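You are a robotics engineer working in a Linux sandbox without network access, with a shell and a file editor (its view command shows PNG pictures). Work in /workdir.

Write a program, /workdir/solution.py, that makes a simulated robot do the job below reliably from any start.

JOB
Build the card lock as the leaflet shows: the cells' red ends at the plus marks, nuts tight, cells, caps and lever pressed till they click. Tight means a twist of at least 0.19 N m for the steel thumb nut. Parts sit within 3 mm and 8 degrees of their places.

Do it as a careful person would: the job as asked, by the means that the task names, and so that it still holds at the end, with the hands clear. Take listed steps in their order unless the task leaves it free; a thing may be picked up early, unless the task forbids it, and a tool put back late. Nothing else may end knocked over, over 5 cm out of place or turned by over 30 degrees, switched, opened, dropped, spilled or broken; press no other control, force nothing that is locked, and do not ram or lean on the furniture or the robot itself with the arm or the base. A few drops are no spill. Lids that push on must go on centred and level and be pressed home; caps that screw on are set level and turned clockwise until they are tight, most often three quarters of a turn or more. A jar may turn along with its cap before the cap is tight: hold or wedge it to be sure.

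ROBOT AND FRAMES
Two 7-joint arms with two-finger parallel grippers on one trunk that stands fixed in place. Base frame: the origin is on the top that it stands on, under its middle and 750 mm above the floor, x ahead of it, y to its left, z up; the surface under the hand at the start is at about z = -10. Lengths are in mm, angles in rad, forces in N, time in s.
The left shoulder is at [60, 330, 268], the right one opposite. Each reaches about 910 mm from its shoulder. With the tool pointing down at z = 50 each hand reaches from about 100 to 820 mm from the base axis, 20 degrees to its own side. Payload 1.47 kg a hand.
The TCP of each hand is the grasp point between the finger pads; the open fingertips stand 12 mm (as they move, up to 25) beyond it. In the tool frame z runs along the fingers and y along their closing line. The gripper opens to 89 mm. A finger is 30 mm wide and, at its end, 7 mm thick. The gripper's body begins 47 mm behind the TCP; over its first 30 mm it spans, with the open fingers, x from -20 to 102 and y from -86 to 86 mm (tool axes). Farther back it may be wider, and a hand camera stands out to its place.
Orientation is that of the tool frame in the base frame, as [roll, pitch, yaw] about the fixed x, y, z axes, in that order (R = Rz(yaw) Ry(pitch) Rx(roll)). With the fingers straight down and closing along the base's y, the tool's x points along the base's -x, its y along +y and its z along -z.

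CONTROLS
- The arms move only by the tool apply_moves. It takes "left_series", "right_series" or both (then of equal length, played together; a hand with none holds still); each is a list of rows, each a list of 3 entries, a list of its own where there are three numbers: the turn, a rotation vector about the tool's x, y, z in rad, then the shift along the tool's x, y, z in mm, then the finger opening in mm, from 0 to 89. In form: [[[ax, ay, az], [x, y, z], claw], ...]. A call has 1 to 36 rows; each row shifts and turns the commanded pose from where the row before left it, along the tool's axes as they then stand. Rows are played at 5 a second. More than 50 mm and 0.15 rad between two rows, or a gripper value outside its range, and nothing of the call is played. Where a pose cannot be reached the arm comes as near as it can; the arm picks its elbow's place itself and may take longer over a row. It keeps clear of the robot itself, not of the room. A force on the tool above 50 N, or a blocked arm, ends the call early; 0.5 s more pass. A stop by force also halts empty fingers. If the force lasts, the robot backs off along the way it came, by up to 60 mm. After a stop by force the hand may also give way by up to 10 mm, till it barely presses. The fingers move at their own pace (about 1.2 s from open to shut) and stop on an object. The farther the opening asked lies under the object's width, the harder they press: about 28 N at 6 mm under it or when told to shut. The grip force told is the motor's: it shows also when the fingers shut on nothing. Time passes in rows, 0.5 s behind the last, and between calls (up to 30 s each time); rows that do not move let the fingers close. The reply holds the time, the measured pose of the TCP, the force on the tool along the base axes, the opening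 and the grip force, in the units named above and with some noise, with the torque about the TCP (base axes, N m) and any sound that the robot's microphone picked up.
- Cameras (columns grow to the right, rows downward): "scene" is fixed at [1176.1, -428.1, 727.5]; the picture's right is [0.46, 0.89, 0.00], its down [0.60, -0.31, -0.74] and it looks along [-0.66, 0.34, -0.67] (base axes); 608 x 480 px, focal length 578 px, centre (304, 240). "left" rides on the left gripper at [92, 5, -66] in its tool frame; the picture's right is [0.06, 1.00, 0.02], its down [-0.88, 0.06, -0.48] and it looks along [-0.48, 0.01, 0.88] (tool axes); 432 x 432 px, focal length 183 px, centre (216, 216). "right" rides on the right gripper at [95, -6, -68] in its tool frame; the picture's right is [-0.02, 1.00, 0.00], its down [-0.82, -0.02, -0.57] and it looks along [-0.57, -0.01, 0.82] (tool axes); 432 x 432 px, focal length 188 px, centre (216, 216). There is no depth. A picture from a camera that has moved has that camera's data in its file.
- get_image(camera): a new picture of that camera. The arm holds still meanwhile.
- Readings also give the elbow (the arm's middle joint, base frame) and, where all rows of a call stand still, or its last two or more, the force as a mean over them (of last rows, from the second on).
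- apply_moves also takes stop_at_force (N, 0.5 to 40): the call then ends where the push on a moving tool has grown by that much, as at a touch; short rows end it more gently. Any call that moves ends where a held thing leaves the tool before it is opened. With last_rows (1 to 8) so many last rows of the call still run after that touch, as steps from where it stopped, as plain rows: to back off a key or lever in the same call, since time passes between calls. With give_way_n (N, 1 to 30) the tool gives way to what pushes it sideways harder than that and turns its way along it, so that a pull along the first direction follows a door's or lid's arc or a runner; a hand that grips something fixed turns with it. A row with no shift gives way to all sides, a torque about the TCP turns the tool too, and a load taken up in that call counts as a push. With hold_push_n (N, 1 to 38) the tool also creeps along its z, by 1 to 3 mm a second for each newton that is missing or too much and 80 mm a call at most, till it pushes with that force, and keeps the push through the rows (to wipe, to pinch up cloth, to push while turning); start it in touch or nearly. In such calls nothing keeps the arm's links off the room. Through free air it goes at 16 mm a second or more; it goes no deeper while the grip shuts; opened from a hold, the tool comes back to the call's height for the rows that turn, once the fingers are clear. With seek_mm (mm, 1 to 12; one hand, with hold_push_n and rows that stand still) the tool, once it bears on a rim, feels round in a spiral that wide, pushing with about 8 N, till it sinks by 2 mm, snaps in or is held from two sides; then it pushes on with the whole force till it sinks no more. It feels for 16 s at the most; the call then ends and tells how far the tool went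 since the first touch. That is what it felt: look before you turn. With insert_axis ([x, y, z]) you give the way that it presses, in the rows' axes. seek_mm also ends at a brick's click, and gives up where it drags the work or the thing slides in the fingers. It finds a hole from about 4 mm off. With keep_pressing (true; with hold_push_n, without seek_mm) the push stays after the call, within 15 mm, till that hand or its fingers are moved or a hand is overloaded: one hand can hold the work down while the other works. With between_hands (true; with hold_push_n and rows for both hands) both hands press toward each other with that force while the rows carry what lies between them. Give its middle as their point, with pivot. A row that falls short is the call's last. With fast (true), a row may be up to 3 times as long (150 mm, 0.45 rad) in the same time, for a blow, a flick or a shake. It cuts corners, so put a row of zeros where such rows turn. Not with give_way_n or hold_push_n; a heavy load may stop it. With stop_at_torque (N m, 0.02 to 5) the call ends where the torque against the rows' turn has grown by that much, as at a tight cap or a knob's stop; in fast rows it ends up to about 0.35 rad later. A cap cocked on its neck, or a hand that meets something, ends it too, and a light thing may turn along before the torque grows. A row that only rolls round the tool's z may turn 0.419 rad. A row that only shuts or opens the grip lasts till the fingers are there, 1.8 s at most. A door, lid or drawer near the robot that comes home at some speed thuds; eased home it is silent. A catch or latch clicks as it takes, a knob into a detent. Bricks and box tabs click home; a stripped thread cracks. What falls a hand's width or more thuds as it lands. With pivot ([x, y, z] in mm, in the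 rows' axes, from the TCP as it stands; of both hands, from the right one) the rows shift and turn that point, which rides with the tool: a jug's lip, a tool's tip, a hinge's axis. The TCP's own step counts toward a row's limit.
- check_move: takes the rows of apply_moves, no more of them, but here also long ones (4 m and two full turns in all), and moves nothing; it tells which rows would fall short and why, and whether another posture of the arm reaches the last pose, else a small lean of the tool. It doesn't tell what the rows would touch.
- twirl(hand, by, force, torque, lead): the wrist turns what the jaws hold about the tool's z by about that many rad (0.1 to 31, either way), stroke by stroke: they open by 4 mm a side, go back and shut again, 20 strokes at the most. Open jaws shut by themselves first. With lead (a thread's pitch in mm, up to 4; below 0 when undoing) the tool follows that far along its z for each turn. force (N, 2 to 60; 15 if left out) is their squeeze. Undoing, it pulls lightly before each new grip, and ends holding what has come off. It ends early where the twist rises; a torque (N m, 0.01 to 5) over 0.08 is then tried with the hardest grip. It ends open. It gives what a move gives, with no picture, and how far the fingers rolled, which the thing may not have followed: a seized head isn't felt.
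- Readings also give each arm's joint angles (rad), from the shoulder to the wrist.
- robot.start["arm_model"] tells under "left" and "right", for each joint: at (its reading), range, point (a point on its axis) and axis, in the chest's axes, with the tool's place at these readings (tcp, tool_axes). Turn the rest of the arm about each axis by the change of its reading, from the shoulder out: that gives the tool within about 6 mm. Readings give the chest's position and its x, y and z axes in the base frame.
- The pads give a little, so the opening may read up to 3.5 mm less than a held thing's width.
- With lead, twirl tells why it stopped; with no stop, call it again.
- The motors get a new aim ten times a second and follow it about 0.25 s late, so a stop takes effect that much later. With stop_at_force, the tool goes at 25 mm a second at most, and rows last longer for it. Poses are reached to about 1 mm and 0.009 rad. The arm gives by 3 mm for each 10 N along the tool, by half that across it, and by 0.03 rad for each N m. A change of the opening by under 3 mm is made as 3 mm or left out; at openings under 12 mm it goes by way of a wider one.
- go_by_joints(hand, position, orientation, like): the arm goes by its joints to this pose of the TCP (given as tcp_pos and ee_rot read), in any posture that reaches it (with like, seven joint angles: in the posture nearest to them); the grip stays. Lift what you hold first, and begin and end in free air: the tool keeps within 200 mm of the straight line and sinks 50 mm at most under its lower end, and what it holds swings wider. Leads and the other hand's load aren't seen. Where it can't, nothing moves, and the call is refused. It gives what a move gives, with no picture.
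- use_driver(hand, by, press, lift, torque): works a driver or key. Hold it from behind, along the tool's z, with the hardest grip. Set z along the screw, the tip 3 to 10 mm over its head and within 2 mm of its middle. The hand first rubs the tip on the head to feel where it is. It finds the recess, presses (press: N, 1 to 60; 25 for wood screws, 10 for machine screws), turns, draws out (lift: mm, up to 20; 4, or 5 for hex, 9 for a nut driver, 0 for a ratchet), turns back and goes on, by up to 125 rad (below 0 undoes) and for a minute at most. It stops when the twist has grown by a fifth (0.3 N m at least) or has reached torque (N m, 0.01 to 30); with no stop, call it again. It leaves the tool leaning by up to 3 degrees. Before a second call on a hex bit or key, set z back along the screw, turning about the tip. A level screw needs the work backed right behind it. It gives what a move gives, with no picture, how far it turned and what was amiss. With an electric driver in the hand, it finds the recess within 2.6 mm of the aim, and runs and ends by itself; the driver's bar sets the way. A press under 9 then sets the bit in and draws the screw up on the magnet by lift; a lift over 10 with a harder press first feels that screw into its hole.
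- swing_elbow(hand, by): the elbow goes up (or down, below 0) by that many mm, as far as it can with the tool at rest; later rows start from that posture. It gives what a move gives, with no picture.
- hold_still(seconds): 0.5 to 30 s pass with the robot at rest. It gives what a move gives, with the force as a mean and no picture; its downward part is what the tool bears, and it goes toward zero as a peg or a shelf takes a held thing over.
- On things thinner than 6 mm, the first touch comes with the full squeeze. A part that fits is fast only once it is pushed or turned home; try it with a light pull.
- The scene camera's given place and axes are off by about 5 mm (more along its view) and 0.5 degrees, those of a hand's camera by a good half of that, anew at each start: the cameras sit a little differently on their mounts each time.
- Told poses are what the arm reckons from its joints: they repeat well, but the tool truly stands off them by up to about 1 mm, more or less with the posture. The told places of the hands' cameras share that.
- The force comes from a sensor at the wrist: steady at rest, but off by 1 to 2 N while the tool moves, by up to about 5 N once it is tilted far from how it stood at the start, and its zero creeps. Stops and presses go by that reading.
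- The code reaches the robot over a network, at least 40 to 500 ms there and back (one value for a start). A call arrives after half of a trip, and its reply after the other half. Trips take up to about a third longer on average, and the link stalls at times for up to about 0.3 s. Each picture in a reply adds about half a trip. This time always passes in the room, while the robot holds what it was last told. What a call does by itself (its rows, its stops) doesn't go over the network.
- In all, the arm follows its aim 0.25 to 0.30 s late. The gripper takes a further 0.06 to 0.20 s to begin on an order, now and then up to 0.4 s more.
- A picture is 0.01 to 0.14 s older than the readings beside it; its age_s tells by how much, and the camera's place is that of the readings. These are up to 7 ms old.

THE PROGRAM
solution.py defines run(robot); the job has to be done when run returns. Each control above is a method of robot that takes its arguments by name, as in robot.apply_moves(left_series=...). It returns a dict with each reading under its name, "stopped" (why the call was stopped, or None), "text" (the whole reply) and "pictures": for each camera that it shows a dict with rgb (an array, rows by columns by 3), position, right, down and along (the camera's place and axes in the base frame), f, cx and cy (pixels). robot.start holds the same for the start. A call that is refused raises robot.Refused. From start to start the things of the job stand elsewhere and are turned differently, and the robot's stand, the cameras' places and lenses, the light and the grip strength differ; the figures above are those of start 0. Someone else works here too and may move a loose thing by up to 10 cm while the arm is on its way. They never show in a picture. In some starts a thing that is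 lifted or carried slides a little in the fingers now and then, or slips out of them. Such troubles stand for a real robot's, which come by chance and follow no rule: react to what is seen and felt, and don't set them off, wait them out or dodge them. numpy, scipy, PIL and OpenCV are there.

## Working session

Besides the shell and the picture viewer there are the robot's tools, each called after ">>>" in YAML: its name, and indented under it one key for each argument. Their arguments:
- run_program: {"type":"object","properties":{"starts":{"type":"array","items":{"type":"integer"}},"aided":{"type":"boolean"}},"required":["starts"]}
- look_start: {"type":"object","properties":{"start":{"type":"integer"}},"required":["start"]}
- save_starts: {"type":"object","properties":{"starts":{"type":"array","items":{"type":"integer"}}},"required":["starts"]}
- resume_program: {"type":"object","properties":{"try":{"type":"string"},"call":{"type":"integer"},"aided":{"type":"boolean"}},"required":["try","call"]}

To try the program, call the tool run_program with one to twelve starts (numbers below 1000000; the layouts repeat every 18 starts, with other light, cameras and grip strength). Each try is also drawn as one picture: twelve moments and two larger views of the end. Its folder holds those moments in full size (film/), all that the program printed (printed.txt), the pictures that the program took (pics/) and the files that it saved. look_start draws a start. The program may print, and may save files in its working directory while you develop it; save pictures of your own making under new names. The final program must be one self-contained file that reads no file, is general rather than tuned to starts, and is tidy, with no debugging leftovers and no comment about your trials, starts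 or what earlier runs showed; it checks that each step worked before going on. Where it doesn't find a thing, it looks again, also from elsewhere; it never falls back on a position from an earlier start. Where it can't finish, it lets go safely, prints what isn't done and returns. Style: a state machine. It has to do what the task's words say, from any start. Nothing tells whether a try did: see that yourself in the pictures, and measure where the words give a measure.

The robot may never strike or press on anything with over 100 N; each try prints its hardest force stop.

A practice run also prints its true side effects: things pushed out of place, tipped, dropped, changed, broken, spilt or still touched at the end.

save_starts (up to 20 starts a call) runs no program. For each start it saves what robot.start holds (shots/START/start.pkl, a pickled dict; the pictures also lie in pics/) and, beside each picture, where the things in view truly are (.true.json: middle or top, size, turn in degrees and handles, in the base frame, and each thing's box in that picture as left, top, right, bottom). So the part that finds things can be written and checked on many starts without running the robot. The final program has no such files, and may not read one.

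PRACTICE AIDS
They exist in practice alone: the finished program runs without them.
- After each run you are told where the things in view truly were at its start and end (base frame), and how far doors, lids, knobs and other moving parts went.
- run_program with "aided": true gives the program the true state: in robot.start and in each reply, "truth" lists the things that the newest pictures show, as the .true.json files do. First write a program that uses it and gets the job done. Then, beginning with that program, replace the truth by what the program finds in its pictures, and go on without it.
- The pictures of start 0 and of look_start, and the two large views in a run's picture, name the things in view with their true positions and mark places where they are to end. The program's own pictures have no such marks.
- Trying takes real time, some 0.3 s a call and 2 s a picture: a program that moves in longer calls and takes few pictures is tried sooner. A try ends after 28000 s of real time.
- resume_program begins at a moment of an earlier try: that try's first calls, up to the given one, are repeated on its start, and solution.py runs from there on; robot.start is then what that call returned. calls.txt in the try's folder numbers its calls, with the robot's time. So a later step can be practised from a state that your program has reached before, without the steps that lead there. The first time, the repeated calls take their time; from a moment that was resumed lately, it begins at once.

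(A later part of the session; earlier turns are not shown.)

```bash
cd /workdir && cp solution.py v/final_053.py && cp -r src v/src_053 && sed -n 1,700p solution.py
```

```text
"""Builds the card lock that the leaflet shows, with two arms and their hand cameras.

Lengths are in mm, angles in rad, forces in N. A pose is a 4 x 4 matrix.
"""
import bisect
import collections
import contextlib
import functools
import itertools
from dataclasses import dataclass

import cv2
import numpy as np
from scipy import ndimage
from scipy.spatial.transform import Rotation


# ---------------------------------------------------------------------------
# Poses
# ---------------------------------------------------------------------------

X, Y, Z = np.eye(3)
ORIGIN = np.zeros(3)


def shift(x, y=None, z=None):
    """The pose that shifts by a vector, or by x, y and z."""
    pose = np.eye(4)
    pose[:3, 3] = x if y is None else (x, y, z)
    return pose


def turn(vector):
    """The pose that turns by a rotation vector."""
    pose = np.eye(4)
    pose[:3, :3] = cv2.Rodrigues(np.asarray(vector, float))[0]
    return pose


def frame(x, y, z, origin):
    pose = np.eye(4)
    pose[:3] = np.column_stack([x, y, z, origin])
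    return pose


def inverse(pose):
    return frame(*pose[:3, :3], -pose[:3, :3].T @ pose[:3, 3])


def place(pose, points):
    """Points given in the pose's frame, as seen from outside it."""
    return np.asarray(points, float) @ pose[:3, :3].T + pose[:3, 3]


def rotvec(pose):
    return Rotation.from_matrix(pose[:3, :3]).as_rotvec()


def leaning(pose):
    """How far the pose's z stands off the vertical."""
    return np.arccos(np.clip(pose[2, 2], -1, 1))


def swing(pose, vector, about=None):
    """The pose turned by an outer rotation vector about a point, by default its own origin."""
    about = pose[:3, 3] if about is None else about
    return shift(about) @ turn(vector) @ shift(-about) @ pose


def length(vectors):
    return np.linalg.norm(vectors, axis=-1)


def unit(vectors):
    return vectors / np.maximum(length(vectors), 1e-9)[..., None]


def arc(a, b):
    """The rotation vector that takes direction a to direction b the shortest way."""
    axis = np.cross(a, b)
    if length(axis) < 1e-9:
        return ORIGIN if a @ b > 0 else np.pi * across(a)[0]
    return unit(axis) * np.arctan2(length(axis), a @ b)


def across(axis):
    """Two unit vectors square to an axis and to each other."""
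    first = unit(np.cross(axis, X if abs(axis[0]) < 0.8 else Y))
    return first, np.cross(axis, first)


def spaced(low, high, step):
    """The middles of equal pieces, each about a step long, between two values."""
    count = max(1, round((high - low) / step))
    return low + (np.arange(count) + 0.5) * (high - low) / count


def fan(count, whole=2 * np.pi):
    return np.arange(count) * whole / count


def thinned(rows, most):
    """At most so many of the rows, evenly picked."""
    if len(rows) <= most:
        return rows
    return rows[np.sort((np.arange(most) * 0.618034 % 1 * len(rows)).astype(int))]


def lattice(reach, step):
    """The points of a square grid that lie within a circle."""
    line = np.arange(-int(reach / step), int(reach / step) + 1) * step
    points = np.array(list(itertools.product(line, line)), float)
    return points[length(points) <= reach + step / 2]


def ramp(values, zero, one):
    return np.clip((values - zero) / (one - zero), 0, 1)


# ---------------------------------------------------------------------------
# Shapes made of convex solids
# ---------------------------------------------------------------------------

EDGE_STEP = 1.5
SKIN_STEP = 3.0
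RATED_POINTS = 600


@dataclass
class Solid:
    """A convex body. A flat one is a print or a hole on another's face."""
    planes: np.ndarray
    edges: np.ndarray
    tangents: np.ndarray
    skin: np.ndarray
    paint: str
    barrel: tuple = None
    flat: bool = False

    def moved(self, pose):
        normals = self.planes[:, :3] @ pose[:3, :3].T
        barrel = self.barrel and (place(pose, self.barrel[0]), pose[:3, :3] @ self.barrel[1], *self.barrel[2:])
        return Solid(np.c_[normals, self.planes[:, 3] + normals @ pose[:3, 3]], place(pose, self.edges),
                     self.tangents @ pose[:3, :3].T, place(pose, self.skin), self.paint, barrel, self.flat)


def box(middle, size, paint):
    middle, half = np.array(middle, float), np.array(size) / 2
    axes = np.eye(3)
    planes = [[*(sign * axes[i]), sign * middle[i] + half[i]] for i in range(3) for sign in (-1, 1)]
    sides = [(-h, h) if h else (0,) for h in half]
    edges, tangents, skin = [], [], []
    for i, j, k in ((0, 1, 2), (1, 2, 0), (2, 0, 1)):
        if half[i] > 1:
            run = spaced(-half[i] + 0.7, half[i] - 0.7, max(EDGE_STEP, half[i] / 30))
            for a, b in itertools.product(sides[j], sides[k]):
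                edges += list(middle + a * axes[j] + b * axes[k] + np.outer(run, axes[i]))
                tangents += [axes[i]] * len(run)
        grid = [spaced(-half[n], half[n], max(SKIN_STEP, half[n] / 25)) for n in (j, k)]
        skin += [middle + a * axes[i] + b * axes[j] + c * axes[k]
                 for a, b, c in itertools.product(sides[i], *grid)]
    return Solid(np.array(planes), np.array(edges), np.array(tangents), np.array(skin), paint,
                 flat=half.min() == 0)


def rod(foot, axis, height, radius, paint, top_radius=None):
    """A cylinder or blunt cone; a disc where it has no height."""
    foot = np.array(foot, float)
    top_radius = radius if top_radius is None else top_radius
    slope = (radius - top_radius) / height if height else 0.0
    u, v = across(axis)

    def spokes(count):
        return np.outer(np.cos(fan(count)), u) + np.outer(np.sin(fan(count)), v)

    def ring(level, r, step):
        return foot + level * axis + r * spokes(max(8, round(2 * np.pi * r / step)))

    normals = unit(spokes(16) + slope * axis)
    planes = np.vstack([np.c_[normals, (normals * (foot + 0.99 * radius * spokes(16))).sum(1)],
                        [*-axis, -axis @ foot], [*axis, axis @ foot + height]])
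    ends = {0.0: radius, float(height): top_radius}.items()
    edges = np.vstack([ring(level, r, EDGE_STEP) for level, r in ends])
    skin = [ring(level, r, SKIN_STEP) for level, rim in ends for r in spaced(0, rim, SKIN_STEP)]
    if height:
        skin += [ring(level, radius - slope * level, SKIN_STEP) for level in spaced(0, height, SKIN_STEP)]
    return Solid(planes, edges, unit(np.cross(axis, edges - foot)), np.vstack(skin), paint,
                 (foot, axis, height, radius, slope) if height > 2 else None, flat=not height)


def disc(middle, radius, paint, axis=Z):
    return rod(middle, axis, 0, radius, paint)


class Shape:
    """A thing's outline and painted skin, at the size that its kit has."""

    def __init__(self, solids, scale=1.0):
        bodies = [s for s in solids if not s.flat]
        self.scale = scale
        self.planes = (np.vstack([s.planes for s in bodies]) * [1, 1, 1, scale]).astype(np.float32)
        self.firsts = np.cumsum([0] + [len(s.planes) for s in bodies[:-1]])
        self.barrels = [s.barrel for s in bodies if s.barrel]
        self.edges = np.vstack([s.edges for s in solids]) * scale
        self.tangents = np.vstack([s.tangents for s in solids])
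        skin, paints = [], []
        for n, solid in enumerate(solids):
            bare = np.ones(len(solid.skin), bool)
            for other in solids[n + 1:] + ([] if solid.flat else solids[:n]):
                bare &= (solid.skin @ other.planes[:, :3].T - other.planes[:, 3]).max(1) > 0.4
            skin.append(solid.skin[bare])
            paints += [solid.paint] * bare.sum()
        skin, paints = np.vstack(skin) * scale, np.array(paints)
        self.hull = np.vstack([skin, self.edges[::2]])
        self.paints = [paint for paint in dict.fromkeys(paints) if paint]
        patches = [thinned(skin[paints == paint], 160) for paint in self.paints]
        self.skin = np.vstack(patches)
        self.patches = np.repeat(np.arange(len(patches)), [len(patch) for patch in patches])
        self.low, self.high = self.edges.min(0), self.edges.max(0)
        self.middle = (self.low + self.high) / 2
        self.radius = length(self.edges - self.middle).max()
        self.usual = len(self.outline(np.array([90.0, 70.0, 300.0]), RATED_POINTS)[0])

    def gap(self, points):
        """About how far each point lies outside the shape; below 0 inside."""
        heights = self.planes[:, :3] @ points.T.astype(np.float32) - self.planes[:, 3:]
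        return np.maximum.reduceat(heights, self.firsts).min(0)

    def meets(self, starts, ends, grown=0.0):
        """The share of each straight way at which it first meets the shape; 1 where it does not."""
        normals = self.planes[:, :3]
        room = self.planes[:, 3:] + np.float32(grown) - normals @ starts.T.astype(np.float32)
        rate = normals @ (ends - starts).T.astype(np.float32)
        cross = room / np.where(rate == 0, np.float32(1e-9), rate)
        enter = np.maximum(np.maximum.reduceat(np.where(rate < 0, cross, 0), self.firsts), 0)
        leave = np.minimum.reduceat(np.where(rate >= 0, cross, 1), self.firsts)
        return np.where(enter < np.minimum(leave, 1), enter, 1).min(0)

    def hides(self, points, eye, grown=-0.3):
        """For each point, whether the shape lies between it and the eye."""
        return self.meets(points, eye, grown) < 1

    def may_hide(self, points, eye):
        """Like hides, but quick and rough: it goes by the shape's bounding box."""
        way = np.where(eye == points, 1e-9, eye - points)
        first, second = (self.low - 1 - points) / way, (self.high + 1 - points) / way
        return np.maximum(np.minimum(first, second).max(1), 0) < np.maximum(first, second).min(1)

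    def outline(self, eye, most=9999):
        """The points and directions of the edges that show from an eye."""
        points, tangents = [self.edges], [self.tangents]
        for foot, axis, height, radius, slope in self.barrels:
            sideways = np.cross(axis, eye / self.scale - foot)
            cosine = radius / max(length(sideways), 1e-6)
            if cosine < 0.9:
                levels = spaced(0.5, height - 0.5, EDGE_STEP)[:, None]
                for sign in (-1, 1):
                    spoke = cosine * np.cross(unit(sideways), axis) + sign * np.sqrt(1 - cosine ** 2) * unit(sideways)
                    points.append((foot + levels * axis + (radius - slope * levels) * spoke) * self.scale)
                    tangents.append(np.tile(unit(axis - slope * spoke), (len(levels), 1)))
        points, tangents = thinned(np.vstack(points), most), thinned(np.vstack(tangents), most)
        shows = ~self.hides(points, eye)
        return points[shows], tangents[shows]

# ---------------------------------------------------------------------------
# The kit, at its nominal size
#
# The chassis' frame has its origin under the middle of the wooden base, x toward the lever's
# end and z up. Each part's frame is parallel to it once the part is built in.
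# ---------------------------------------------------------------------------

SIGNS = (-1, 1)
BEDS = [(x, y) for x in (-96, -40) for y in (-13.5, 13.5)]
STUDS = (-131, 131)
LENS_X, READER_X, MOTOR_X, SPINDLE_X = -20, 20, 63, 100
HOLDERS = {"spindle": (300, 65, 0), "lever": (210, -135, 0), "lens": (-225, -145, 0)}
TABLE_TOP, PLATE_TOP, BED_TOP, COVER_TOP = -12, 33, 35, 60


def chassis_solids():
    solids = [box((0, 0, 15), (318.5, 88.7, 30), "wood"), box((0, 0, 31.5), (281, 49.5, 3), "steel")]
    for x, y in BEDS:
        solids += [box((x, y, 33.9), (49.7, 8, 1.8), "black"), box((x + 9, y, 34.8), (8.4, 8, 0), "red")]
        solids += [box((x + 18 * a, y + 9.1 * b, 37.4), (6, 2.8, 8.8), "black") for a in SIGNS for b in SIGNS]
        solids += [box((x + 26.7 * a, y, 38.9), (1.4, 9.8, 11.8), "brass") for a in SIGNS]
    for a in SIGNS:
        solids += [rod((READER_X + 21 * a, -14 * a, 33), Z, 4.3, 4.5, "brass"),
                   rod((READER_X + 21 * a, -14 * a, 37.3), Z, 4.5, 1.9, "brass"),
                   rod((READER_X + 21 * a, 14 * a, 33), Z, 4.3, 4, "brass")]
        for x, inner in ((MOTOR_X, 17.5), (SPINDLE_X, 37.4)):
            solids += [box((x + a * (inner + 1.7) / 2, 0, 35.9), (1.7, 40.8, 5.8), "steel"),
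                       box((x, 19.55 * a, 35.9), (inner + 3.4, 1.7, 5.8), "steel")]
    for x in STUDS:
        solids += [rod((x, 0, 33), Z, 23.5, 4.8, "steel"), rod((x, 0, 56.5), Z, 20.5, 2.9, "steel")]
    return solids


def board_solids():
    """The green board that the chassis is fixed on, with its wooden holders."""
    return [box((0, -45.3, -6), (700, 330, 12), "green"), box((310, -135, 13.5), (12.2, 27.6, 27), "wood"),
            rod(HOLDERS["lever"], Z, 14, 5.2, "wood"), rod(HOLDERS["lens"], Z, 4, 12, "wood"),
            *[box((8.2, 0, 7), (4.8, 21.2, 14), "wood").moved(shift(HOLDERS["spindle"]) @ turn(yaw * Z))
              for yaw in fan(4)],
            *[box((x, y + 9.8 * a, 1), (24, 4, 2), "wood") for x in (-300, -215) for y in (15, 75) for a in SIGNS]]


def rings(level, *paints):
    """Concentric prints on a level face, given from the outside in as (radius, paint)."""
    return [disc((0, 0, level), radius, paint) for radius, paint in paints]


SOLIDS = {
    "board": board_solids(),
    "chassis": chassis_solids(),
    "cell": [rod((-24.1, 0, 0), X, 34.7, 7.3, "blue"), rod((10.6, 0, 0), X, 13.5, 7.3, "red")],
    "circuit": [box((0, 0, 0.75), (54, 42, 1.5), "green"), box((0, 0, 8.75), (23.2, 23.2, 14.5), "black"),
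                *rings(16, (10.6, "brass"), (6.8, "black")),
                *[disc((21 * a, -14 * a, 1.5), 2.7, "") for a in SIGNS],
                *[box((20 * a, y * a, 2.4), (8, 4, 1.8), "black") for a in SIGNS for y in (0.5, 7.5, 14.5)]],
    "motor": [box((0, 0, 8), (15.9, 35.7, 16), "orange"), rod((0, -11.25, 16), Y, 22.5, 5.3, "steel")],
    "cassette": [box((0, 0, 8), (35.7, 35.7, 16), "brass"),
                 *rings(16, (16.06, ""), (11.86, "brass"), (9.42, ""), (7.47, "brass"), (4.3, "black"))],
    "spindle": [box((0, 0, 26), (7.8, 7.8, 52), "polished")],
    "cover": [box((0, 0, 15), (289.4, 58, 30), "bronze"),
              *[disc((x, 0, 30), radius, "black") for x, radius in
                ((STUDS[0], 3.7), (STUDS[1], 3.7), (LENS_X, 4.3), (READER_X, 12.07), (SPINDLE_X, 7.1))]],
    "nut": [rod(ORIGIN, Z, 6, 7, "steel"), rod((0, 0, 6), Z, 9, 12.9, "steel"),
            *rings(0, (3.25, "black")), *rings(15, (3.25, "black"))],
    "cap": [rod(ORIGIN, Z, 3.5, 11.3, "black"), rod((0, 0, 3.5), Z, 8.25, 19.9, "black"),
            rod((0, 0, 11.75), Z, 2.25, 19.9, "black", 18),
            *rings(14, (13.15, "steel"), (11.5, "black"), (9.15, "steel"), (7.5, "black"),
                   (5.13, "steel"), (3.47, "black"))],
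    "lens": [rod(ORIGIN, Z, 3.3, 3.7, "lime"), rod((0, 0, 3.3), Z, 8.1, 8, "lime"),
             rod((0, 0, 11.4), Z, 2.6, 8, "lime", 6.1)],
    "lever": [rod(ORIGIN, Z, 45.6, 12, "steel"), rod((0, 0, 35.6), -Y, 107, 9, "steel"), *rings(0, (6, "black"))],
}


# How each thing may lie, the likeliest first: its turn from upright, and after how much of a
< truncated lines 340-380 >
...           for roll in (1.1, -1.1, 1.25, -1.25, 1.4, -1.4, QUARTER)]],
}

# Further such places, which only serve to turn a part over or to fetch it from where it is hard to get at.
SPARE_PINCHES = {
    "nut": [(shift(6 * Z), (0, 25.8, 0))],
    "lens": [(shift(3.3 * Z), (0, 16, 0))],
    "lever": [(shift(0, y, 35.6) @ turn(roll * Y) @ CROSSWISE, (30, 18, 0))
              for y in (-55, -85) for roll in (0, QUARTER)],
}


@dataclass(eq=False)
class Step:
    """A part and its seat, which may be in a host part. A part that topples is held till it is fast.

    The other lengths are heights above the seat: a part that misses it lands on the rim, one
    that finds it sinks without force till it is snug, and the hand may let go so far short.
    """
    kind: str
    seat: tuple
    rim: float
    snug: float = 0
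    short: float = 0
    fastening: str = None
    host: str = None
    topples: bool = False


LEAFLET = [*[Step("cell", (x - 0.7, y, 42.2), rim=9.9, snug=5.7, short=6, fastening="click") for x, y in BEDS],
           Step("circuit", (READER_X, 0, 37.3), rim=4.5),
           Step("motor", (MOTOR_X, 0, PLATE_TOP), rim=5.8),
           Step("cassette", (SPINDLE_X, 0, PLATE_TOP), rim=5.8),
           Step("spindle", (SPINDLE_X, 0, PLATE_TOP), rim=16, host="cassette"),
           Step("cover", (0, 0, 30), rim=8),
           *[Step("nut", (x, 0, COVER_TOP), rim=17, snug=5.5, short=5, fastening="thread") for x in STUDS],
           Step("cap", (READER_X, 0, 57), rim=3, snug=1.5, fastening="click", host="cover"),
           Step("lens", (LENS_X, 0, 57), rim=3, snug=1.5, fastening="click", host="cover"),
           Step("lever", (SPINDLE_X, 0, COVER_TOP), rim=25, snug=4, fastening="click", host="spindle", topples=True)]


# ---------------------------------------------------------------------------
# Pictures, and how shapes are fitted to them
# ---------------------------------------------------------------------------

def fingertip(opening):
    """How far the fingertips stand beyond the TCP: the fingers swing on 55 mm links."""
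    return np.sqrt(55.0 ** 2 - (opening / 2 - 9.0) ** 2) - 29.9


def hand_boxes(opening):
    """The hand as boxes in the tool's frame, each by its lowest and its highest corner."""
    finger = np.array([[(-15.3, 0, -45), (15.3, 7, 0)], [(-9, 7, -45), (9, 12.5, -13)],
                       [(-16, 2, -57), (16, 26, -45)], [(-16, 4, -90), (16, 44, -57)]])
    finger += (0, opening / 2, fingertip(opening))
    body = [[(-26, -56, -90), (33, 56, -44)], [(-39, -55, -190), (39, 55, -90)], [(-58, -22, -116), (-30, 22, -78)],
            [(33, -15, -125), (75, 15, -80)], [(72, -23, -100), (115, 23, -58)], [(-50, -50, -300), (50, 50, -190)]]
    return np.vstack([finger, np.sort(finger * (1, -1, 1), axis=1), body])


def corners(low, high):
    return np.array(list(itertools.product(*zip(low, high))))


def told_pose(picture):
    pose = frame(picture["right"], picture["down"], picture["along"], picture["position"])
    return shift(pose[:3, 3]) @ turn(rotvec(pose))


def slack(shifts, turns, axes=np.eye(3)):
    """The covariance of a pose that may be off by so much along and about the given axes."""
    both = np.kron(np.eye(2), axes[:3, :3])
    return both @ np.diag(np.r_[np.broadcast_to(shifts, 3), np.broadcast_to(turns, 3)] ** 2) @ both.T


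WOBBLE = slack(0.15, 0.0006)


def sample(image, pixels, method=cv2.INTER_LINEAR):
    """An image's values at a table of pixel positions."""
    if not pixels.size:
        return np.zeros(pixels.shape[:2] + image.shape[2:], image.dtype)
    return cv2.remap(image, pixels.astype(np.float32), None, method, borderMode=cv2.BORDER_REPLICATE)


def grain(image):
    """For each pixel, the doubled direction of the edge there, scaled from 0 to 1 by its strength."""
    levels = np.log(image + 20)
    levels -= 0.8 * blurred(levels, 2.5)
    dx, dy = (cv2.Scharr(levels, -1, *order, scale=1 / 32) for order in ((1, 0), (0, 1)))
    tensor = np.dstack([(dy * dy - dx * dx).sum(2), -2 * (dx * dy).sum(2), (dx * dx + dy * dy).sum(2)])
    floor = 0.4 * blurred(tensor[..., 2], 1.5) + 3 * np.median(tensor[::3, ::3, 2]) + 0.015 ** 2
    return tensor[..., :2] / (tensor[..., 2] + floor)[..., None]


def doubled(runs):
    x, y = runs[..., 0], runs[..., 1]
    return (np.stack([x * x - y * y, 2 * x * y], -1) / (x * x + y * y + 1e-9)[..., None]).astype(np.float32)


def blurred(image, sigma):
    return cv2.GaussianBlur(image, (0, 0), sigma) if sigma else image


def colour_cast(image):
    """The logarithmic tint of the picture's grey things."""
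    pixels = image[::3, ::3].reshape(-1, 3)
    tints = np.log(pixels[(pixels.min(1) > 50) & (pixels.max(1) < 250)])
    tints -= tints.mean(1, keepdims=True)
    cast = np.zeros(3)
    for reach in (0.15, 0.1, 0.06, 0.04, 0.04):
        cast = np.median(np.vstack([cast, tints[length(tints - cast) < reach]]), axis=0)
    return cast


HUES = {"red": (-25, 14), "orange": (14, 30), "wood": (24, 41), "bronze": (26, 43), "brass": (28, 54),
        "lime": (110, 142), "green": (132, 165), "blue": (195, 225)}


def likeness(image, paint):
    """For each pixel of a picture without a cast, from 0 to 1, how much it looks like a paint."""
    levels = np.log(image + 100).astype(np.float32)
    chroma = levels.max(2) - levels.min(2)
    if paint == "black":
        light = levels.mean(2)
        return ramp(light - cv2.blur(light, (41, 41)), -0.02, -0.15)
    if paint == "polished":
        return 0.4 + 0.6 * likeness(image, "steel")
    if paint == "steel":
        return ramp(chroma, 0.22, 0.1) * ramp(levels @ np.float32([-0.55, 1, -0.45]), 0.07, 0.03)
    low, high = HUES[paint]
    hue = cv2.cvtColor(levels, cv2.COLOR_RGB2HSV)[..., 0]
    beyond = np.abs((hue - (low + high) / 2 + 180) % 360 - 180) - (high - low) / 2
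    return ramp(beyond, 10, 0) * ramp(chroma, 0.11, 0.2)


def bend(joints, offsets):
    """How an arm's end moves when its joints, each a point and an axis, turn by small offsets."""
    points, axes = joints
    return shift(offsets @ np.cross(points, axes)) @ turn(offsets @ axes)


class Camera:
    """A hand's camera. It stands off its told mount by fix, and its arm's joints off their readings by offsets."""

    def __init__(self, picture, tool):
        self.mount = inverse(tool) @ told_pose(picture)
        self.fix, self.offsets = np.eye(4), np.zeros(7)
        self.casts = []

    @property
    def tint(self):
        return np.exp(np.median(self.casts, axis=0)).astype(np.float32)


class View:
    """A picture of a hand's camera."""

    def __init__(self, picture, camera, opening, joints):
        self.camera, self.opening, self.joints = camera, opening, joints
        self.told = told_pose(picture)
        self.focal = picture["f"]
        self.centre = np.array([picture["cx"], picture["cy"]]) - 0.5
        self.rgb = np.asarray(picture["rgb"], np.uint8)
        camera.casts.append(colour_cast(self.layer("image")))
        self.align()

    @functools.lru_cache(maxsize=40)
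    def layer(self, name, blur=0):
        """The picture itself, its grain, or its likeness to a paint."""
        if blur:
            return blurred(self.layer(name, 0), blur)
        if name == "image":
            return blurred(self.rgb.astype(np.float32), 0.6)
        if name == "grain":
            return grain(self.layer("image"))
        return likeness(self.layer("image") / self.camera.tint, name)

    def align(self):
        """Takes over what is known of the camera, and masks the hand."""
        bent = bend(self.joints, self.camera.offsets) @ self.told
        self.pose, self.tool = bent @ self.camera.fix, bent @ inverse(self.camera.mount)
        self.eye, self.inward = self.pose[:3, 3], inverse(self.pose)
        clear = np.zeros(self.rgb.shape[:2], np.uint8)
        clear[2:-2, 2:-2] = 1
        for low, high in hand_boxes(self.opening)[:9]:
            self.blot(clear, place(self.tool, corners(low, high)))
        self.clear = clear

    def blot(self, mask, points):
        """Clears the pixels of a convex body, and of a rim about it, from a mask."""
        points = points[place(self.inward, points)[:, 2] > 10]
        if len(points):
            outline = cv2.convexHull(np.round(self.project(points)).astype(np.int32))
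            cv2.fillConvexPoly(mask, outline, 0)
            cv2.polylines(mask, [outline], True, 0, 3)

    def mask(self, screens):
        """The pixels that show neither the hand nor any of the screens."""
        mask = self.clear.copy()
        for shape, pose in screens:
            self.blot(mask, place(pose, shape.edges))
        return mask

    def project(self, points):
        local = place(self.inward, points)
        return np.clip(local[..., :2] / np.maximum(local[..., 2:], 1) * self.focal + self.centre, -9e3, 9e3)

    def shows(self, points, screens=()):
        """For each point, whether it is in the picture, behind neither the hand nor a screen."""
        shows = sample(self.clear, self.project(points)[None], cv2.INTER_NEAREST)[0] > 0
        for shape, pose in screens:
            inward = inverse(pose)
            local, eye = place(inward, points), place(inward, self.eye)
            doubtful = shows & shape.may_hide(local, eye)
            if doubtful.any():
                shows[doubtful] = ~shape.hides(local[doubtful], eye, 0.3)
        return shows

    def outline(self, shape, pose, screens=(), most=9999):
        """The shape's edge points that show, their pixels, and the edges' runs in the picture and in the shape."""
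        points, tangents = shape.outline(place(inverse(pose), self.eye), most)
        points, ahead = place(pose, points), place(pose, points + tangents)
        shows = self.shows(points, screens)
        pixels = self.project(points[shows])
        return points[shows], pixels, self.project(ahead[shows]) - pixels, tangents[shows]

    def match(self, shape, pose, reach, screens=()):
        """Pairs the shape's outline with the picture's edges, up to about reach pixels off.

        Gives the points, how their pixels move across the edge as they move, how far the edges
        lie off, and a weight for each.
        """
        points, pixels, runs, _ = self.outline(shape, pose, screens)
        if not len(points):
            return points, points, np.zeros(0), np.zeros(0)
        normals = unit(runs[:, ::-1] * (1, -1))
        steps = np.arange(-int(4 * reach + 3), int(4 * reach + 3) + 1) / 2
        profiles = sample(self.layer("image"), pixels[:, None] + steps[:, None] * normals[:, None], cv2.INTER_CUBIC)
        slopes = length(profiles[:, 2:] - profiles[:, :-2]) / (profiles.mean((1, 2))[:, None] + 20)
        peaks = (slopes[:, 1:-1] > slopes[:, 2:]) & (slopes[:, 1:-1] >= slopes[:, :-2])
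        best = (peaks * slopes[:, 1:-1] * np.exp(-0.5 * (steps[2:-2] / reach) ** 2)).argmax(1)
        rows = np.arange(len(best))
        before, peak, after = (slopes[rows, best + n] * peaks[rows, best] for n in range(3))
        offsets = steps[best + 2] + 0.25 * (before - after) / np.minimum(before - 2 * peak + after, -1e-6)
        weights = peak ** 2 / (peak ** 2 + 0.1 ** 2) / (1 + (offsets / (0.6 * reach)) ** 2) ** 2
        return points, self.rates(points, normals), offsets, weights * np.minimum(length(runs), 2)

    def match_pieces(self, shape, pose, reach):
        """Like match, but from farther off: it slides whole pieces of the outline over the picture."""
        points, pixels, runs, _ = self.outline(shape, pose)
        normals = unit(runs[:, ::-1] * (1, -1))
        offsets, weights = np.zeros(len(points)), np.zeros(len(points))
        pieces = np.round(place(inverse(pose), points)[:, 0] / 110)
        slides = lattice(reach, 1)
        for piece in (pieces == n for n in np.unique(pieces)):
            found = sample(self.layer("grain"), pixels[piece] + slides[:, None])
            scores = (found * doubled(runs[piece])).sum(2).mean(1)
            offsets[piece] = normals[piece] @ slides[scores.argmax()]
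            weights[piece] = 0.1 * max(0.0, scores.max()) * (piece.sum() > 150)
        return points, self.rates(points, normals), offsets, weights

    def rates(self, points, normals):
        """How fast each point's pixel moves along a direction in the picture as the point moves."""
        local = place(self.inward, points)
        rates = np.c_[normals, -(normals * local[:, :2]).sum(1) / local[:, 2]] * self.focal / local[:, 2:]
        return rates @ self.pose[:3, :3].T


def balanced(tangents):
    """Weights for edge points that give the rarer directions more say."""
    groups = np.abs(tangents).argmax(1)
    weights = (np.bincount(groups, minlength=3)[groups] + 0.03 * len(groups)) ** -0.6
    return weights / weights.sum()


@dataclass
class Rating:
    """How well a shape's edges and paints agree with pictures, each up to 1, and how much of it shows."""
    edges: float
    paints: float
    share: float

    @property
    def fit(self):
        return self.edges + 0.3 * np.minimum(self.paints - 0.7, 0.1 * (self.paints - 0.7))

    @property
    def merit(self):
        return self.fit * min(self.share, 1.1) ** 0.4


def rate(shape, pose, views, screens=(), twists=np.zeros((1, 6)), blur=0):
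    """The rating of a pose, or one that holds a value for each of its twists."""
    middle = place(pose, shape.middle)
    turns = Rotation.from_rotvec(twists[:, 3:]).as_matrix()
    sums = np.zeros((len(shape.paints) + 1, len(twists)))
    counts = np.zeros(len(sums))
    for view in views:
        points, _, runs, tangents = view.outline(shape, pose, screens, RATED_POINTS)
        skin = place(pose, shape.skin)
        shows = view.shows(skin, screens) & ~shape.hides(shape.skin, place(inverse(pose), view.eye))
        arms = (np.vstack([points, skin[shows]]) - middle).T.astype(np.float32)
        local = ((view.inward[:3, :3] @ turns).astype(np.float32) @ arms
                 + place(view.inward, middle + twists[:, :3]).astype(np.float32)[..., None])
        pixels = (local[:, :2] / np.maximum(local[:, 2:], 1)).transpose(0, 2, 1) * view.focal + view.centre
        if len(points):
            found = sample(view.layer("grain", blur), pixels[:, :len(points)])
            sums[0] += np.tensordot(found, doubled(runs) * balanced(tangents)[:, None] * len(points))
            counts[0] += len(points)
        for n, paint in enumerate(shape.paints):
            patch = pixels[:, len(points):][:, shape.patches[shows] == n]
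            sums[n + 1] += sample(view.layer(paint, blur / 2), patch).sum(1)
            counts[n + 1] += patch.shape[1]
    says = np.minimum(counts[1:], 40) * np.where(np.arange(len(shape.paints)), 1, 2)
    paints = says @ (sums[1:] / (counts[1:, None] + 2)) / max(says.sum(), 1)
    return Rating(np.squeeze(sums[0] / (counts[0] + 10))[()], np.squeeze(paints)[()],
                  counts[0] / shape.usual / max(len(views), 1))


def ranked(shape, tries, views, screens):
```

>>> run_program:
  starts: [202,206,207,208,209,210,211,212]

```text
start 202: the program ran to its end; ended at 2188 s after 1147 calls; force stops 0; side effects: none; picture: runs/053_start202/film.png
truly, at the start (base frame, mm): spring cassette middle [431.0, -81.0, 16.0], turned 93.0 degrees; square spindle middle [415.0, -212.0, 33.0], turned -101.0 degrees; clutch motor middle [448.0, 61.0, 19.0], turned -32.0 degrees; reader circuit middle [338.0, -270.0, 12.0], turned -22.0 degrees; bronze lock cover middle [221.0, 32.0, 23.0], turned 93.0 degrees; lock cell middle [439.0, 346.0, 15.0], turned 88.0 degrees; lock cell middle [418.0, 266.0, 15.0], turned -108.0 degrees; lock cell middle [367.0, 343.0, 15.0], turned 92.0 degrees; lock cell middle [381.0, 268.0, 15.0], turned 88.0 degrees; steel thumb nut middle [340.0, 405.0, 7.0], turned 81.0 degrees; steel thumb nut middle [322.0, 271.0, 16.0], turned 89.0 degrees; round reader cap middle [198.0, 370.0, 15.0], turned 127.0 degrees; green signal lens middle [113.0, 207.0, 4.0], turned -166.0 degrees; door lever middle [140.0, -218.0, 14.0], turned -136.0 degrees; card lock leaflet middle [611.0, 50.0, 127.0], turned -93.0 degrees; lock chassis middle [363.0, 69.0, 45.0], turned -92.0 degrees
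truly, at the end (base frame, mm): bronze lock cover middle [364.0, 70.0, 51.0], turned -92.0 degrees; steel thumb nut middle [360.0, -52.0, 72.0], turned 169.0 degrees; steel thumb nut middle [367.0, 191.0, 72.0], turned 45.0 degrees; round reader cap middle [363.0, 51.0, 68.0], turned 169.0 degrees; green signal lens middle [365.0, 88.0, 68.0], turned 150.0 degrees; door lever middle [316.0, -22.0, 86.0], turned -92.0 degrees
Setback: the left hand did not arrive: stopped in row 2 (left hand): the held thing left the tool; the commanded pose is now the measured one.
Setback: the left hand did not arrive: stopped in row 7 (left hand): the held thing left the tool; the commanded pose is now the measured one.
The lock is built.

start 206: the program ran to its end; ended at 2454 s after 1048 calls; force stops 0; side effects: none; picture: runs/053_start206/film.png
truly, at the start (base frame, mm): spring cassette middle [386.0, -224.0, 13.0], turned 105.0 degrees; square spindle middle [473.0, -277.0, 30.0], turned 4.0 degrees; clutch motor middle [364.0, -180.0, 15.0], turned 63.0 degrees; reader circuit middle [317.0, -281.0, 13.0], turned 20.0 degrees; bronze lock cover middle [288.0, 99.0, 19.0], turned -90.0 degrees; lock cell middle [485.0, 267.0, 12.0], turned 84.0 degrees; lock cell middle [482.0, 181.0, 12.0], turned -91.0 degrees; lock cell middle [454.0, 290.0, 12.0], turned 77.0 degrees; lock cell middle [443.0, 196.0, 12.0], turned 86.0 degrees; steel thumb nut middle [383.0, 234.0, 12.0], turned 86.0 degrees; steel thumb nut middle [360.0, 207.0, 12.0], turned 92.0 degrees; round reader cap middle [260.0, 370.0, 1.0], turned -22.0 degrees; green signal lens middle [194.0, 12.0, 1.0], turned 69.0 degrees; door lever middle [192.0, -261.0, 10.0], turned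 123.0 degrees; lock chassis middle [416.0, -5.0, 41.0], turned -94.0 degrees; card lock board middle [374.0, -2.0, 12.0], turned -94.0 degrees
truly, at the end (base frame, mm): bronze lock cover middle [416.0, -4.0, 47.0], turned -94.0 degrees; steel thumb nut middle [407.0, -128.0, 69.0], turned 150.0 degrees; steel thumb nut middle [425.0, 118.0, 69.0], turned -112.0 degrees; round reader cap middle [415.0, -23.0, 65.0], turned 65.0 degrees; green signal lens middle [417.0, 15.0, 65.0], turned -18.0 degrees; door lever middle [364.0, -94.0, 83.0], turned -94.0 degrees
The lock is built.

start 207: the program ran to its end; ended at 2044 s after 1038 calls; force stops 0; side effects: none; picture: runs/053_start207/film.png
truly, at the start (base frame, mm): spring cassette middle [500.0, -23.0, 17.0], turned 72.0 degrees; square spindle middle [434.0, -229.0, 34.0], turned -69.0 degrees; clutch motor middle [315.0, 19.0, 19.0], turned 41.0 degrees; reader circuit middle [359.0, -268.0, 17.0], turned -120.0 degrees; bronze lock cover middle [205.0, 184.0, 23.0], turned 81.0 degrees; lock cell middle [489.0, 323.0, 16.0], turned 85.0 degrees; lock cell middle [483.0, 230.0, 16.0], turned -99.0 degrees; lock cell middle [417.0, 347.0, 16.0], turned 81.0 degrees; lock cell middle [410.0, 259.0, 16.0], turned 84.0 degrees; steel thumb nut middle [343.0, 333.0, 16.0], turned -141.0 degrees; steel thumb nut middle [344.0, 250.0, 16.0], turned 138.0 degrees; round reader cap middle [300.0, 404.0, 7.0], turned -170.0 degrees; green signal lens middle [163.0, 22.0, 4.0], turned -142.0 degrees; door lever middle [152.0, -189.0, 14.0], turned -158.0 degrees; card lock leaflet middle [649.0, -19.0, 126.0], turned -95.0 degrees; lock chassis middle [394.0, 41.0, 46.0], turned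 -95.0 degrees
truly, at the end (base frame, mm): bronze lock cover middle [395.0, 42.0, 52.0], turned -95.0 degrees; steel thumb nut middle [405.0, 167.0, 74.0], turned 135.0 degrees; steel thumb nut middle [384.0, -84.0, 74.0], turned -137.0 degrees; round reader cap middle [393.0, 22.0, 71.0], turned 98.0 degrees; green signal lens middle [396.0, 61.0, 71.0], turned 150.0 degrees; door lever middle [341.0, -50.0, 89.0], turned -95.0 degrees
The lock is built.

start 208: the program ran to its end; ended at 1951 s after 964 calls; force stops 0; side effects: none; picture: runs/053_start208/film.png
truly, at the start (base frame, mm): spring cassette middle [450.0, -168.0, 16.0], turned 169.0 degrees; square spindle middle [500.0, -204.0, 32.0], turned -173.0 degrees; clutch motor middle [334.0, 72.0, 18.0], turned -31.0 degrees; reader circuit middle [515.0, -282.0, 11.0], turned 9.0 degrees; bronze lock cover middle [274.0, 42.0, 22.0], turned -88.0 degrees; lock cell middle [458.0, 345.0, 15.0], turned 88.0 degrees; lock cell middle [463.0, 259.0, 15.0], turned -86.0 degrees; lock cell middle [377.0, 343.0, 15.0], turned 86.0 degrees; lock cell middle [387.0, 247.0, 15.0], turned -89.0 degrees; steel thumb nut middle [338.0, 356.0, 15.0], turned -95.0 degrees; steel thumb nut middle [336.0, 243.0, 15.0], turned 176.0 degrees; round reader cap middle [264.0, 393.0, 3.0], turned 74.0 degrees; green signal lens middle [180.0, 196.0, 3.0], turned -100.0 degrees; door lever middle [295.0, -176.0, 18.0], turned -40.0 degrees; lock chassis middle [410.0, 52.0, 44.0], turned -86.0 degrees; card lock board middle [368.0, 49.0, 15.0], turned -86.0 degrees
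truly, at the end (base frame, mm): bronze lock cover middle [411.0, 52.0, 50.0], turned -85.0 degrees; steel thumb nut middle [401.0, 175.0, 71.0], turned -169.0 degrees; steel thumb nut middle [420.0, -70.0, 71.0], turned -84.0 degrees; round reader cap middle [412.0, 33.0, 68.0], turned 169.0 degrees; green signal lens middle [409.0, 71.0, 68.0], turned -163.0 degrees; door lever middle [374.0, -46.0, 86.0], turned -85.0 degrees
The lock is built.

start 209: the program ran to its end; ended at 2433 s after 1069 calls; force stops 0; side effects: none; picture: runs/053_start209/film.png
truly, at the start (base frame, mm): spring cassette middle [194.0, 423.0, 11.0], turned -109.0 degrees; square spindle middle [450.0, -199.0, 29.0], turned -1.0 degrees; clutch motor middle [349.0, -89.0, 14.0], turned 171.0 degrees; reader circuit middle [425.0, -224.0, 11.0], turned -81.0 degrees; bronze lock cover middle [235.0, 93.0, 18.0], turned 96.0 degrees; lock cell middle [419.0, 407.0, 10.0], turned 96.0 degrees; lock cell middle [428.0, 324.0, 10.0], turned -84.0 degrees; lock cell middle [341.0, 393.0, 10.0], turned -88.0 degrees; lock cell middle [371.0, 334.0, 10.0], turned 92.0 degrees; steel thumb nut middle [269.0, 456.0, -1.0], turned 124.0 degrees; steel thumb nut middle [280.0, 278.0, 11.0], turned 67.0 degrees; round reader cap middle [472.0, 153.0, 10.0], turned 136.0 degrees; green signal lens middle [149.0, 202.0, -1.0], turned 155.0 degrees; door lever middle [200.0, -144.0, 13.0], turned -179.0 degrees; card lock leaflet middle [635.0, 63.0, 115.0], turned -85.0 degrees; lock chassis middle [377.0, 107.0, 41.0], turned -84.0 degrees
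truly, at the end (base frame, mm): bronze lock cover middle [377.0, 108.0, 48.0], turned -84.0 degrees; steel thumb nut middle [364.0, 235.0, 70.0], turned -140.0 degrees; steel thumb nut middle [390.0, -20.0, 70.0], turned 1.0 degrees; round reader cap middle [379.0, 88.0, 66.0], turned -129.0 degrees; green signal lens middle [375.0, 127.0, 66.0], turned 91.0 degrees; door lever middle [340.0, 6.0, 85.0], turned -85.0 degrees
Setback: the cell has left the hand.
Setback: the left hand did not arrive: stopped in row 8 (left hand): the held thing left the tool; the commanded pose is now the measured one.
The lock is built.

start 210: the program ran to its end; ended at 2118 s after 993 calls; force stops 0; side effects: none; picture: runs/053_start210/film.png
truly, at the start (base frame, mm): spring cassette middle [206.0, 231.0, 12.0], turned -179.0 degrees; square spindle middle [486.0, -277.0, 29.0], turned 172.0 degrees; clutch motor middle [453.0, -223.0, 15.0], turned 12.0 degrees; reader circuit middle [372.0, -318.0, 12.0], turned 68.0 degrees; bronze lock cover middle [192.0, -28.0, 19.0], turned 89.0 degrees; lock cell middle [425.0, 268.0, 11.0], turned 95.0 degrees; lock cell middle [409.0, 197.0, 11.0], turned -83.0 degrees; lock cell middle [370.0, 272.0, 11.0], turned 88.0 degrees; lock cell middle [375.0, 183.0, 11.0], turned 95.0 degrees; steel thumb nut middle [305.0, 333.0, 0.0], turned -107.0 degrees; steel thumb nut middle [309.0, 186.0, 12.0], turned -17.0 degrees; round reader cap middle [336.0, -227.0, 11.0], turned -85.0 degrees; green signal lens middle [169.0, 152.0, 11.0], turned -41.0 degrees; door lever middle [267.0, -281.0, 15.0], turned 162.0 degrees; card lock leaflet middle [623.0, 31.0, 125.0], turned -90.0 degrees; lock chassis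 middle [381.0, -21.0, 41.0], turned -85.0 degrees
truly, at the end (base frame, mm): bronze lock cover middle [382.0, -21.0, 47.0], turned -85.0 degrees; steel thumb nut middle [393.0, -145.0, 68.0], turned 1.0 degrees; steel thumb nut middle [370.0, 102.0, 68.0], turned 80.0 degrees; round reader cap middle [384.0, -40.0, 65.0], turned 80.0 degrees; green signal lens middle [380.0, -2.0, 65.0], turned -148.0 degrees; door lever middle [346.0, -120.0, 83.0], turned -85.0 degrees
The lock is built.

start 211: the program ran to its end; ended at 1886 s after 1030 calls; force stops 0; side effects: none; picture: runs/053_start211/film.png
truly, at the start (base frame, mm): spring cassette middle [492.0, -235.0, 18.0], turned -3.0 degrees; square spindle middle [468.0, -311.0, 34.0], turned -28.0 degrees; clutch motor middle [489.0, -79.0, 20.0], turned 95.0 degrees; reader circuit middle [373.0, -357.0, 13.0], turned -135.0 degrees; bronze lock cover middle [188.0, -163.0, 19.0], turned -93.0 degrees; lock cell middle [485.0, 259.0, 17.0], turned 79.0 degrees; lock cell middle [452.0, 195.0, 17.0], turned -87.0 degrees; lock cell middle [395.0, 248.0, 17.0], turned 97.0 degrees; lock cell middle [413.0, 188.0, 17.0], turned -84.0 degrees; steel thumb nut middle [359.0, 324.0, 10.0], turned 39.0 degrees; steel thumb nut middle [363.0, 203.0, 17.0], turned 29.0 degrees; round reader cap middle [296.0, 347.0, 6.0], turned 57.0 degrees; green signal lens middle [283.0, 149.0, 17.0], turned 114.0 degrees; door lever middle [288.0, -269.0, 20.0], turned 154.0 degrees; lock chassis middle [408.0, -11.0, 46.0], turned -88.0 degrees; card lock board middle [366.0, -13.0, 17.0], turned -88.0 degrees
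truly, at the end (base frame, mm): bronze lock cover middle [408.0, -12.0, 52.0], turned -87.0 degrees; steel thumb nut middle [414.0, -132.0, 73.0], turned -39.0 degrees; steel thumb nut middle [403.0, 111.0, 73.0], turned 157.0 degrees; round reader cap middle [409.0, -30.0, 70.0], turned -145.0 degrees; green signal lens middle [407.0, 7.0, 70.0], turned 98.0 degrees; door lever middle [367.0, -107.0, 87.0], turned -87.0 degrees
Setback: the lever is not where it was seen.
The lock is built.

start 212: the program ran to its end; ended at 2186 s after 1218 calls; force stops 0; side effects: none; picture: runs/053_start212/film.png
truly, at the start (base frame, mm): spring cassette middle [253.0, 236.0, 14.0], turned 30.0 degrees; square spindle middle [500.0, -305.0, 31.0], turned -176.0 degrees; clutch motor middle [501.0, -29.0, 17.0], turned -129.0 degrees; reader circuit middle [374.0, -382.0, 3.0], turned -87.0 degrees; bronze lock cover middle [282.0, -33.0, 20.0], turned -86.0 degrees; lock cell middle [441.0, 258.0, 13.0], turned 98.0 degrees; lock cell middle [443.0, 181.0, 13.0], turned -92.0 degrees; lock cell middle [402.0, 257.0, 13.0], turned -85.0 degrees; lock cell middle [410.0, 173.0, 13.0], turned 96.0 degrees; steel thumb nut middle [284.0, 279.0, 14.0], turned 141.0 degrees; steel thumb nut middle [316.0, 158.0, 14.0], turned -48.0 degrees; round reader cap middle [518.0, 49.0, 13.0], turned -11.0 degrees; green signal lens middle [199.0, -135.0, 2.0], turned -106.0 degrees; door lever middle [289.0, -255.0, 16.0], turned 108.0 degrees; lock chassis middle [416.0, -21.0, 42.0], turned -85.0 degrees; card lock board middle [374.0, -24.0, 14.0], turned -85.0 degrees
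truly, at the end (base frame, mm): bronze lock cover middle [415.0, -22.0, 48.0], turned -85.0 degrees; steel thumb nut middle [404.0, 100.0, 69.0], turned 128.0 degrees; steel thumb nut middle [427.0, -141.0, 69.0], turned 128.0 degrees; round reader cap middle [417.0, -40.0, 66.0], turned -75.0 degrees; green signal lens middle [414.0, -3.0, 66.0], turned -76.0 degrees; door lever middle [379.0, -116.0, 83.0], turned -87.0 degrees
Setback: the right hand did not arrive: stopped in row 1 (right hand): the held thing left the tool; the commanded pose is now the measured one.
Setback: the right hand did not arrive: stopped in row 2 (right hand): the held thing left the tool; the commanded pose is now the measured one.
Setback: the right hand did not arrive: stopped in row 2 (right hand): the held thing left the tool; the commanded pose is now the measured one.
The lock is built.
```

```bash
cd /workdir && cat dev/chk.py | head -60 && ls runs/053_start202 && cat runs/053_start202/printed.txt
```

```text
# chk.py RUN START:x,y,z,yaw ... (the cover's true middle at the end) -> v/a.png
import sys,glob,json,cv2,numpy as np
run=sys.argv[1]; rows=[]
for a in sys.argv[2:]:
    s,p=a.split(':'); x,y,z,yaw=map(float,p.split(',')); yaw=np.radians(yaw); ex=np.array([np.cos(yaw),np.sin(yaw),0]); ey=np.cross([0,0,1],ex)
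    F=sorted(glob.glob(f'/workdir/runs/{run}_start{s}/pics/*.png'),key=lambda f:int(f.split('/')[-1].split('_')[0])); F=[f for f in F if 'scene' not in f]
    def ortho(f,x0,x1,h,k=2.4):
        c=json.load(open(f[:-3]+'json')); U,V=np.meshgrid(np.arange(x0,x1,1/k),np.arange(30,-30,-1/k))
        P=np.array([x,y,z+h])+U[...,None]*ex+V[...,None]*ey-c['position']; d=P@c['along']
        if d.min()<20 or np.linalg.norm(P.mean((0,1)))>260: return None
        return cv2.remap(cv2.imread(f),np.float32(c['cx']+c['f']*(P@c['right'])/d),np.float32(c['cy']+c['f']*(P@c['down'])/d),cv2.INTER_CUBIC)
    def frac(im,ch):
        im=im.astype(float)+8; return np.mean(im[...,ch]>1.5*np.delete(im,ch,2)[...,-1 if ch==0 else 0:].max(2))
    S=[(frac(o,0),frac(o,2)) if (o:=ortho(f,-118,-5,-10,1)) is not None else (0,0) for f in F]
    S=np.array(S).min(1); last=max(n for n in range(len(F)) if S[n]>.55*S.max())
    n1=max(range(last-25,last+1),key=lambda n:S[n]+.0005*n)
    def near(n,u):
        c=json.load(open(F[n][:-3]+'json')); o=ortho(F[n],u-60,u+60,-8,1)
        return -9 if o is None else np.mean(o.max(2)>45)-np.linalg.norm(np.array([x,y,z])+u*ex-c['position'])/600
    n2=max(range(last-14,last-3),key=lambda n:near(n,55)); n3=max(range(len(F)-2,len(F)),key=lambda n:near(n,55))
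    im=np.hstack([ortho(F[n1],-120,0,-10),ortho(F[n2],-5,135,-8),ortho(F[n3],-40,140,24) if ortho(F[n3],-40,140,24) is not None else np.zeros((144,432,3),np.uint8)])
    im=np.uint8(255*(im/255)**.7); cv2.putText(im,s,(2,14),0,.5,(0,255,255),2); rows.append(im)
cv2.imwrite('/workdir/v/a.png',np.vstack(rows))
calls.txt
film
film.png
pics
printed.txt
solution.py
Setback: the left hand did not arrive: stopped in row 2 (left hand): the held thing left the tool; the commanded pose is now the measured one.
Setback: the left hand did not arrive: stopped in row 7 (left hand): the held thing left the tool; the commanded pose is now the measured one.
The lock is built.
```

View /workdir/runs/053_start202/film.png

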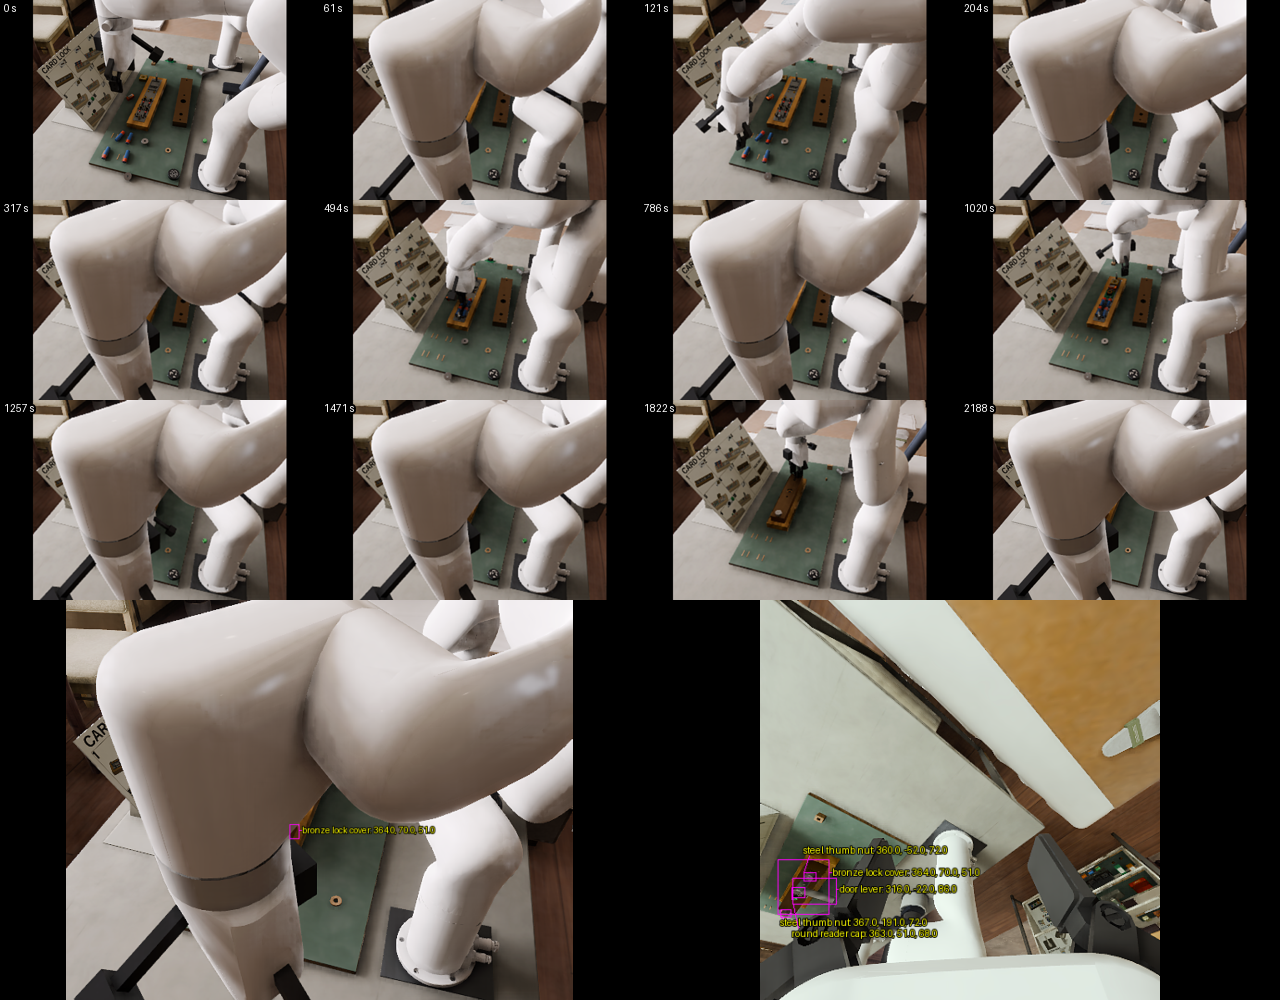

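```bash
cd /workdir && export OMP_NUM_THREADS=1 && python dev/chk.py 053 202:364,70,51,-92 206:416,-4,47,-94 207:395,42,52,-95 208:411,52,50,-85.5 209:377,108,48,-84 210:382,-21,47,-85 211:408,-12,52,-87.5 212:415,-22,48,-85
```

```text
(no output)
```

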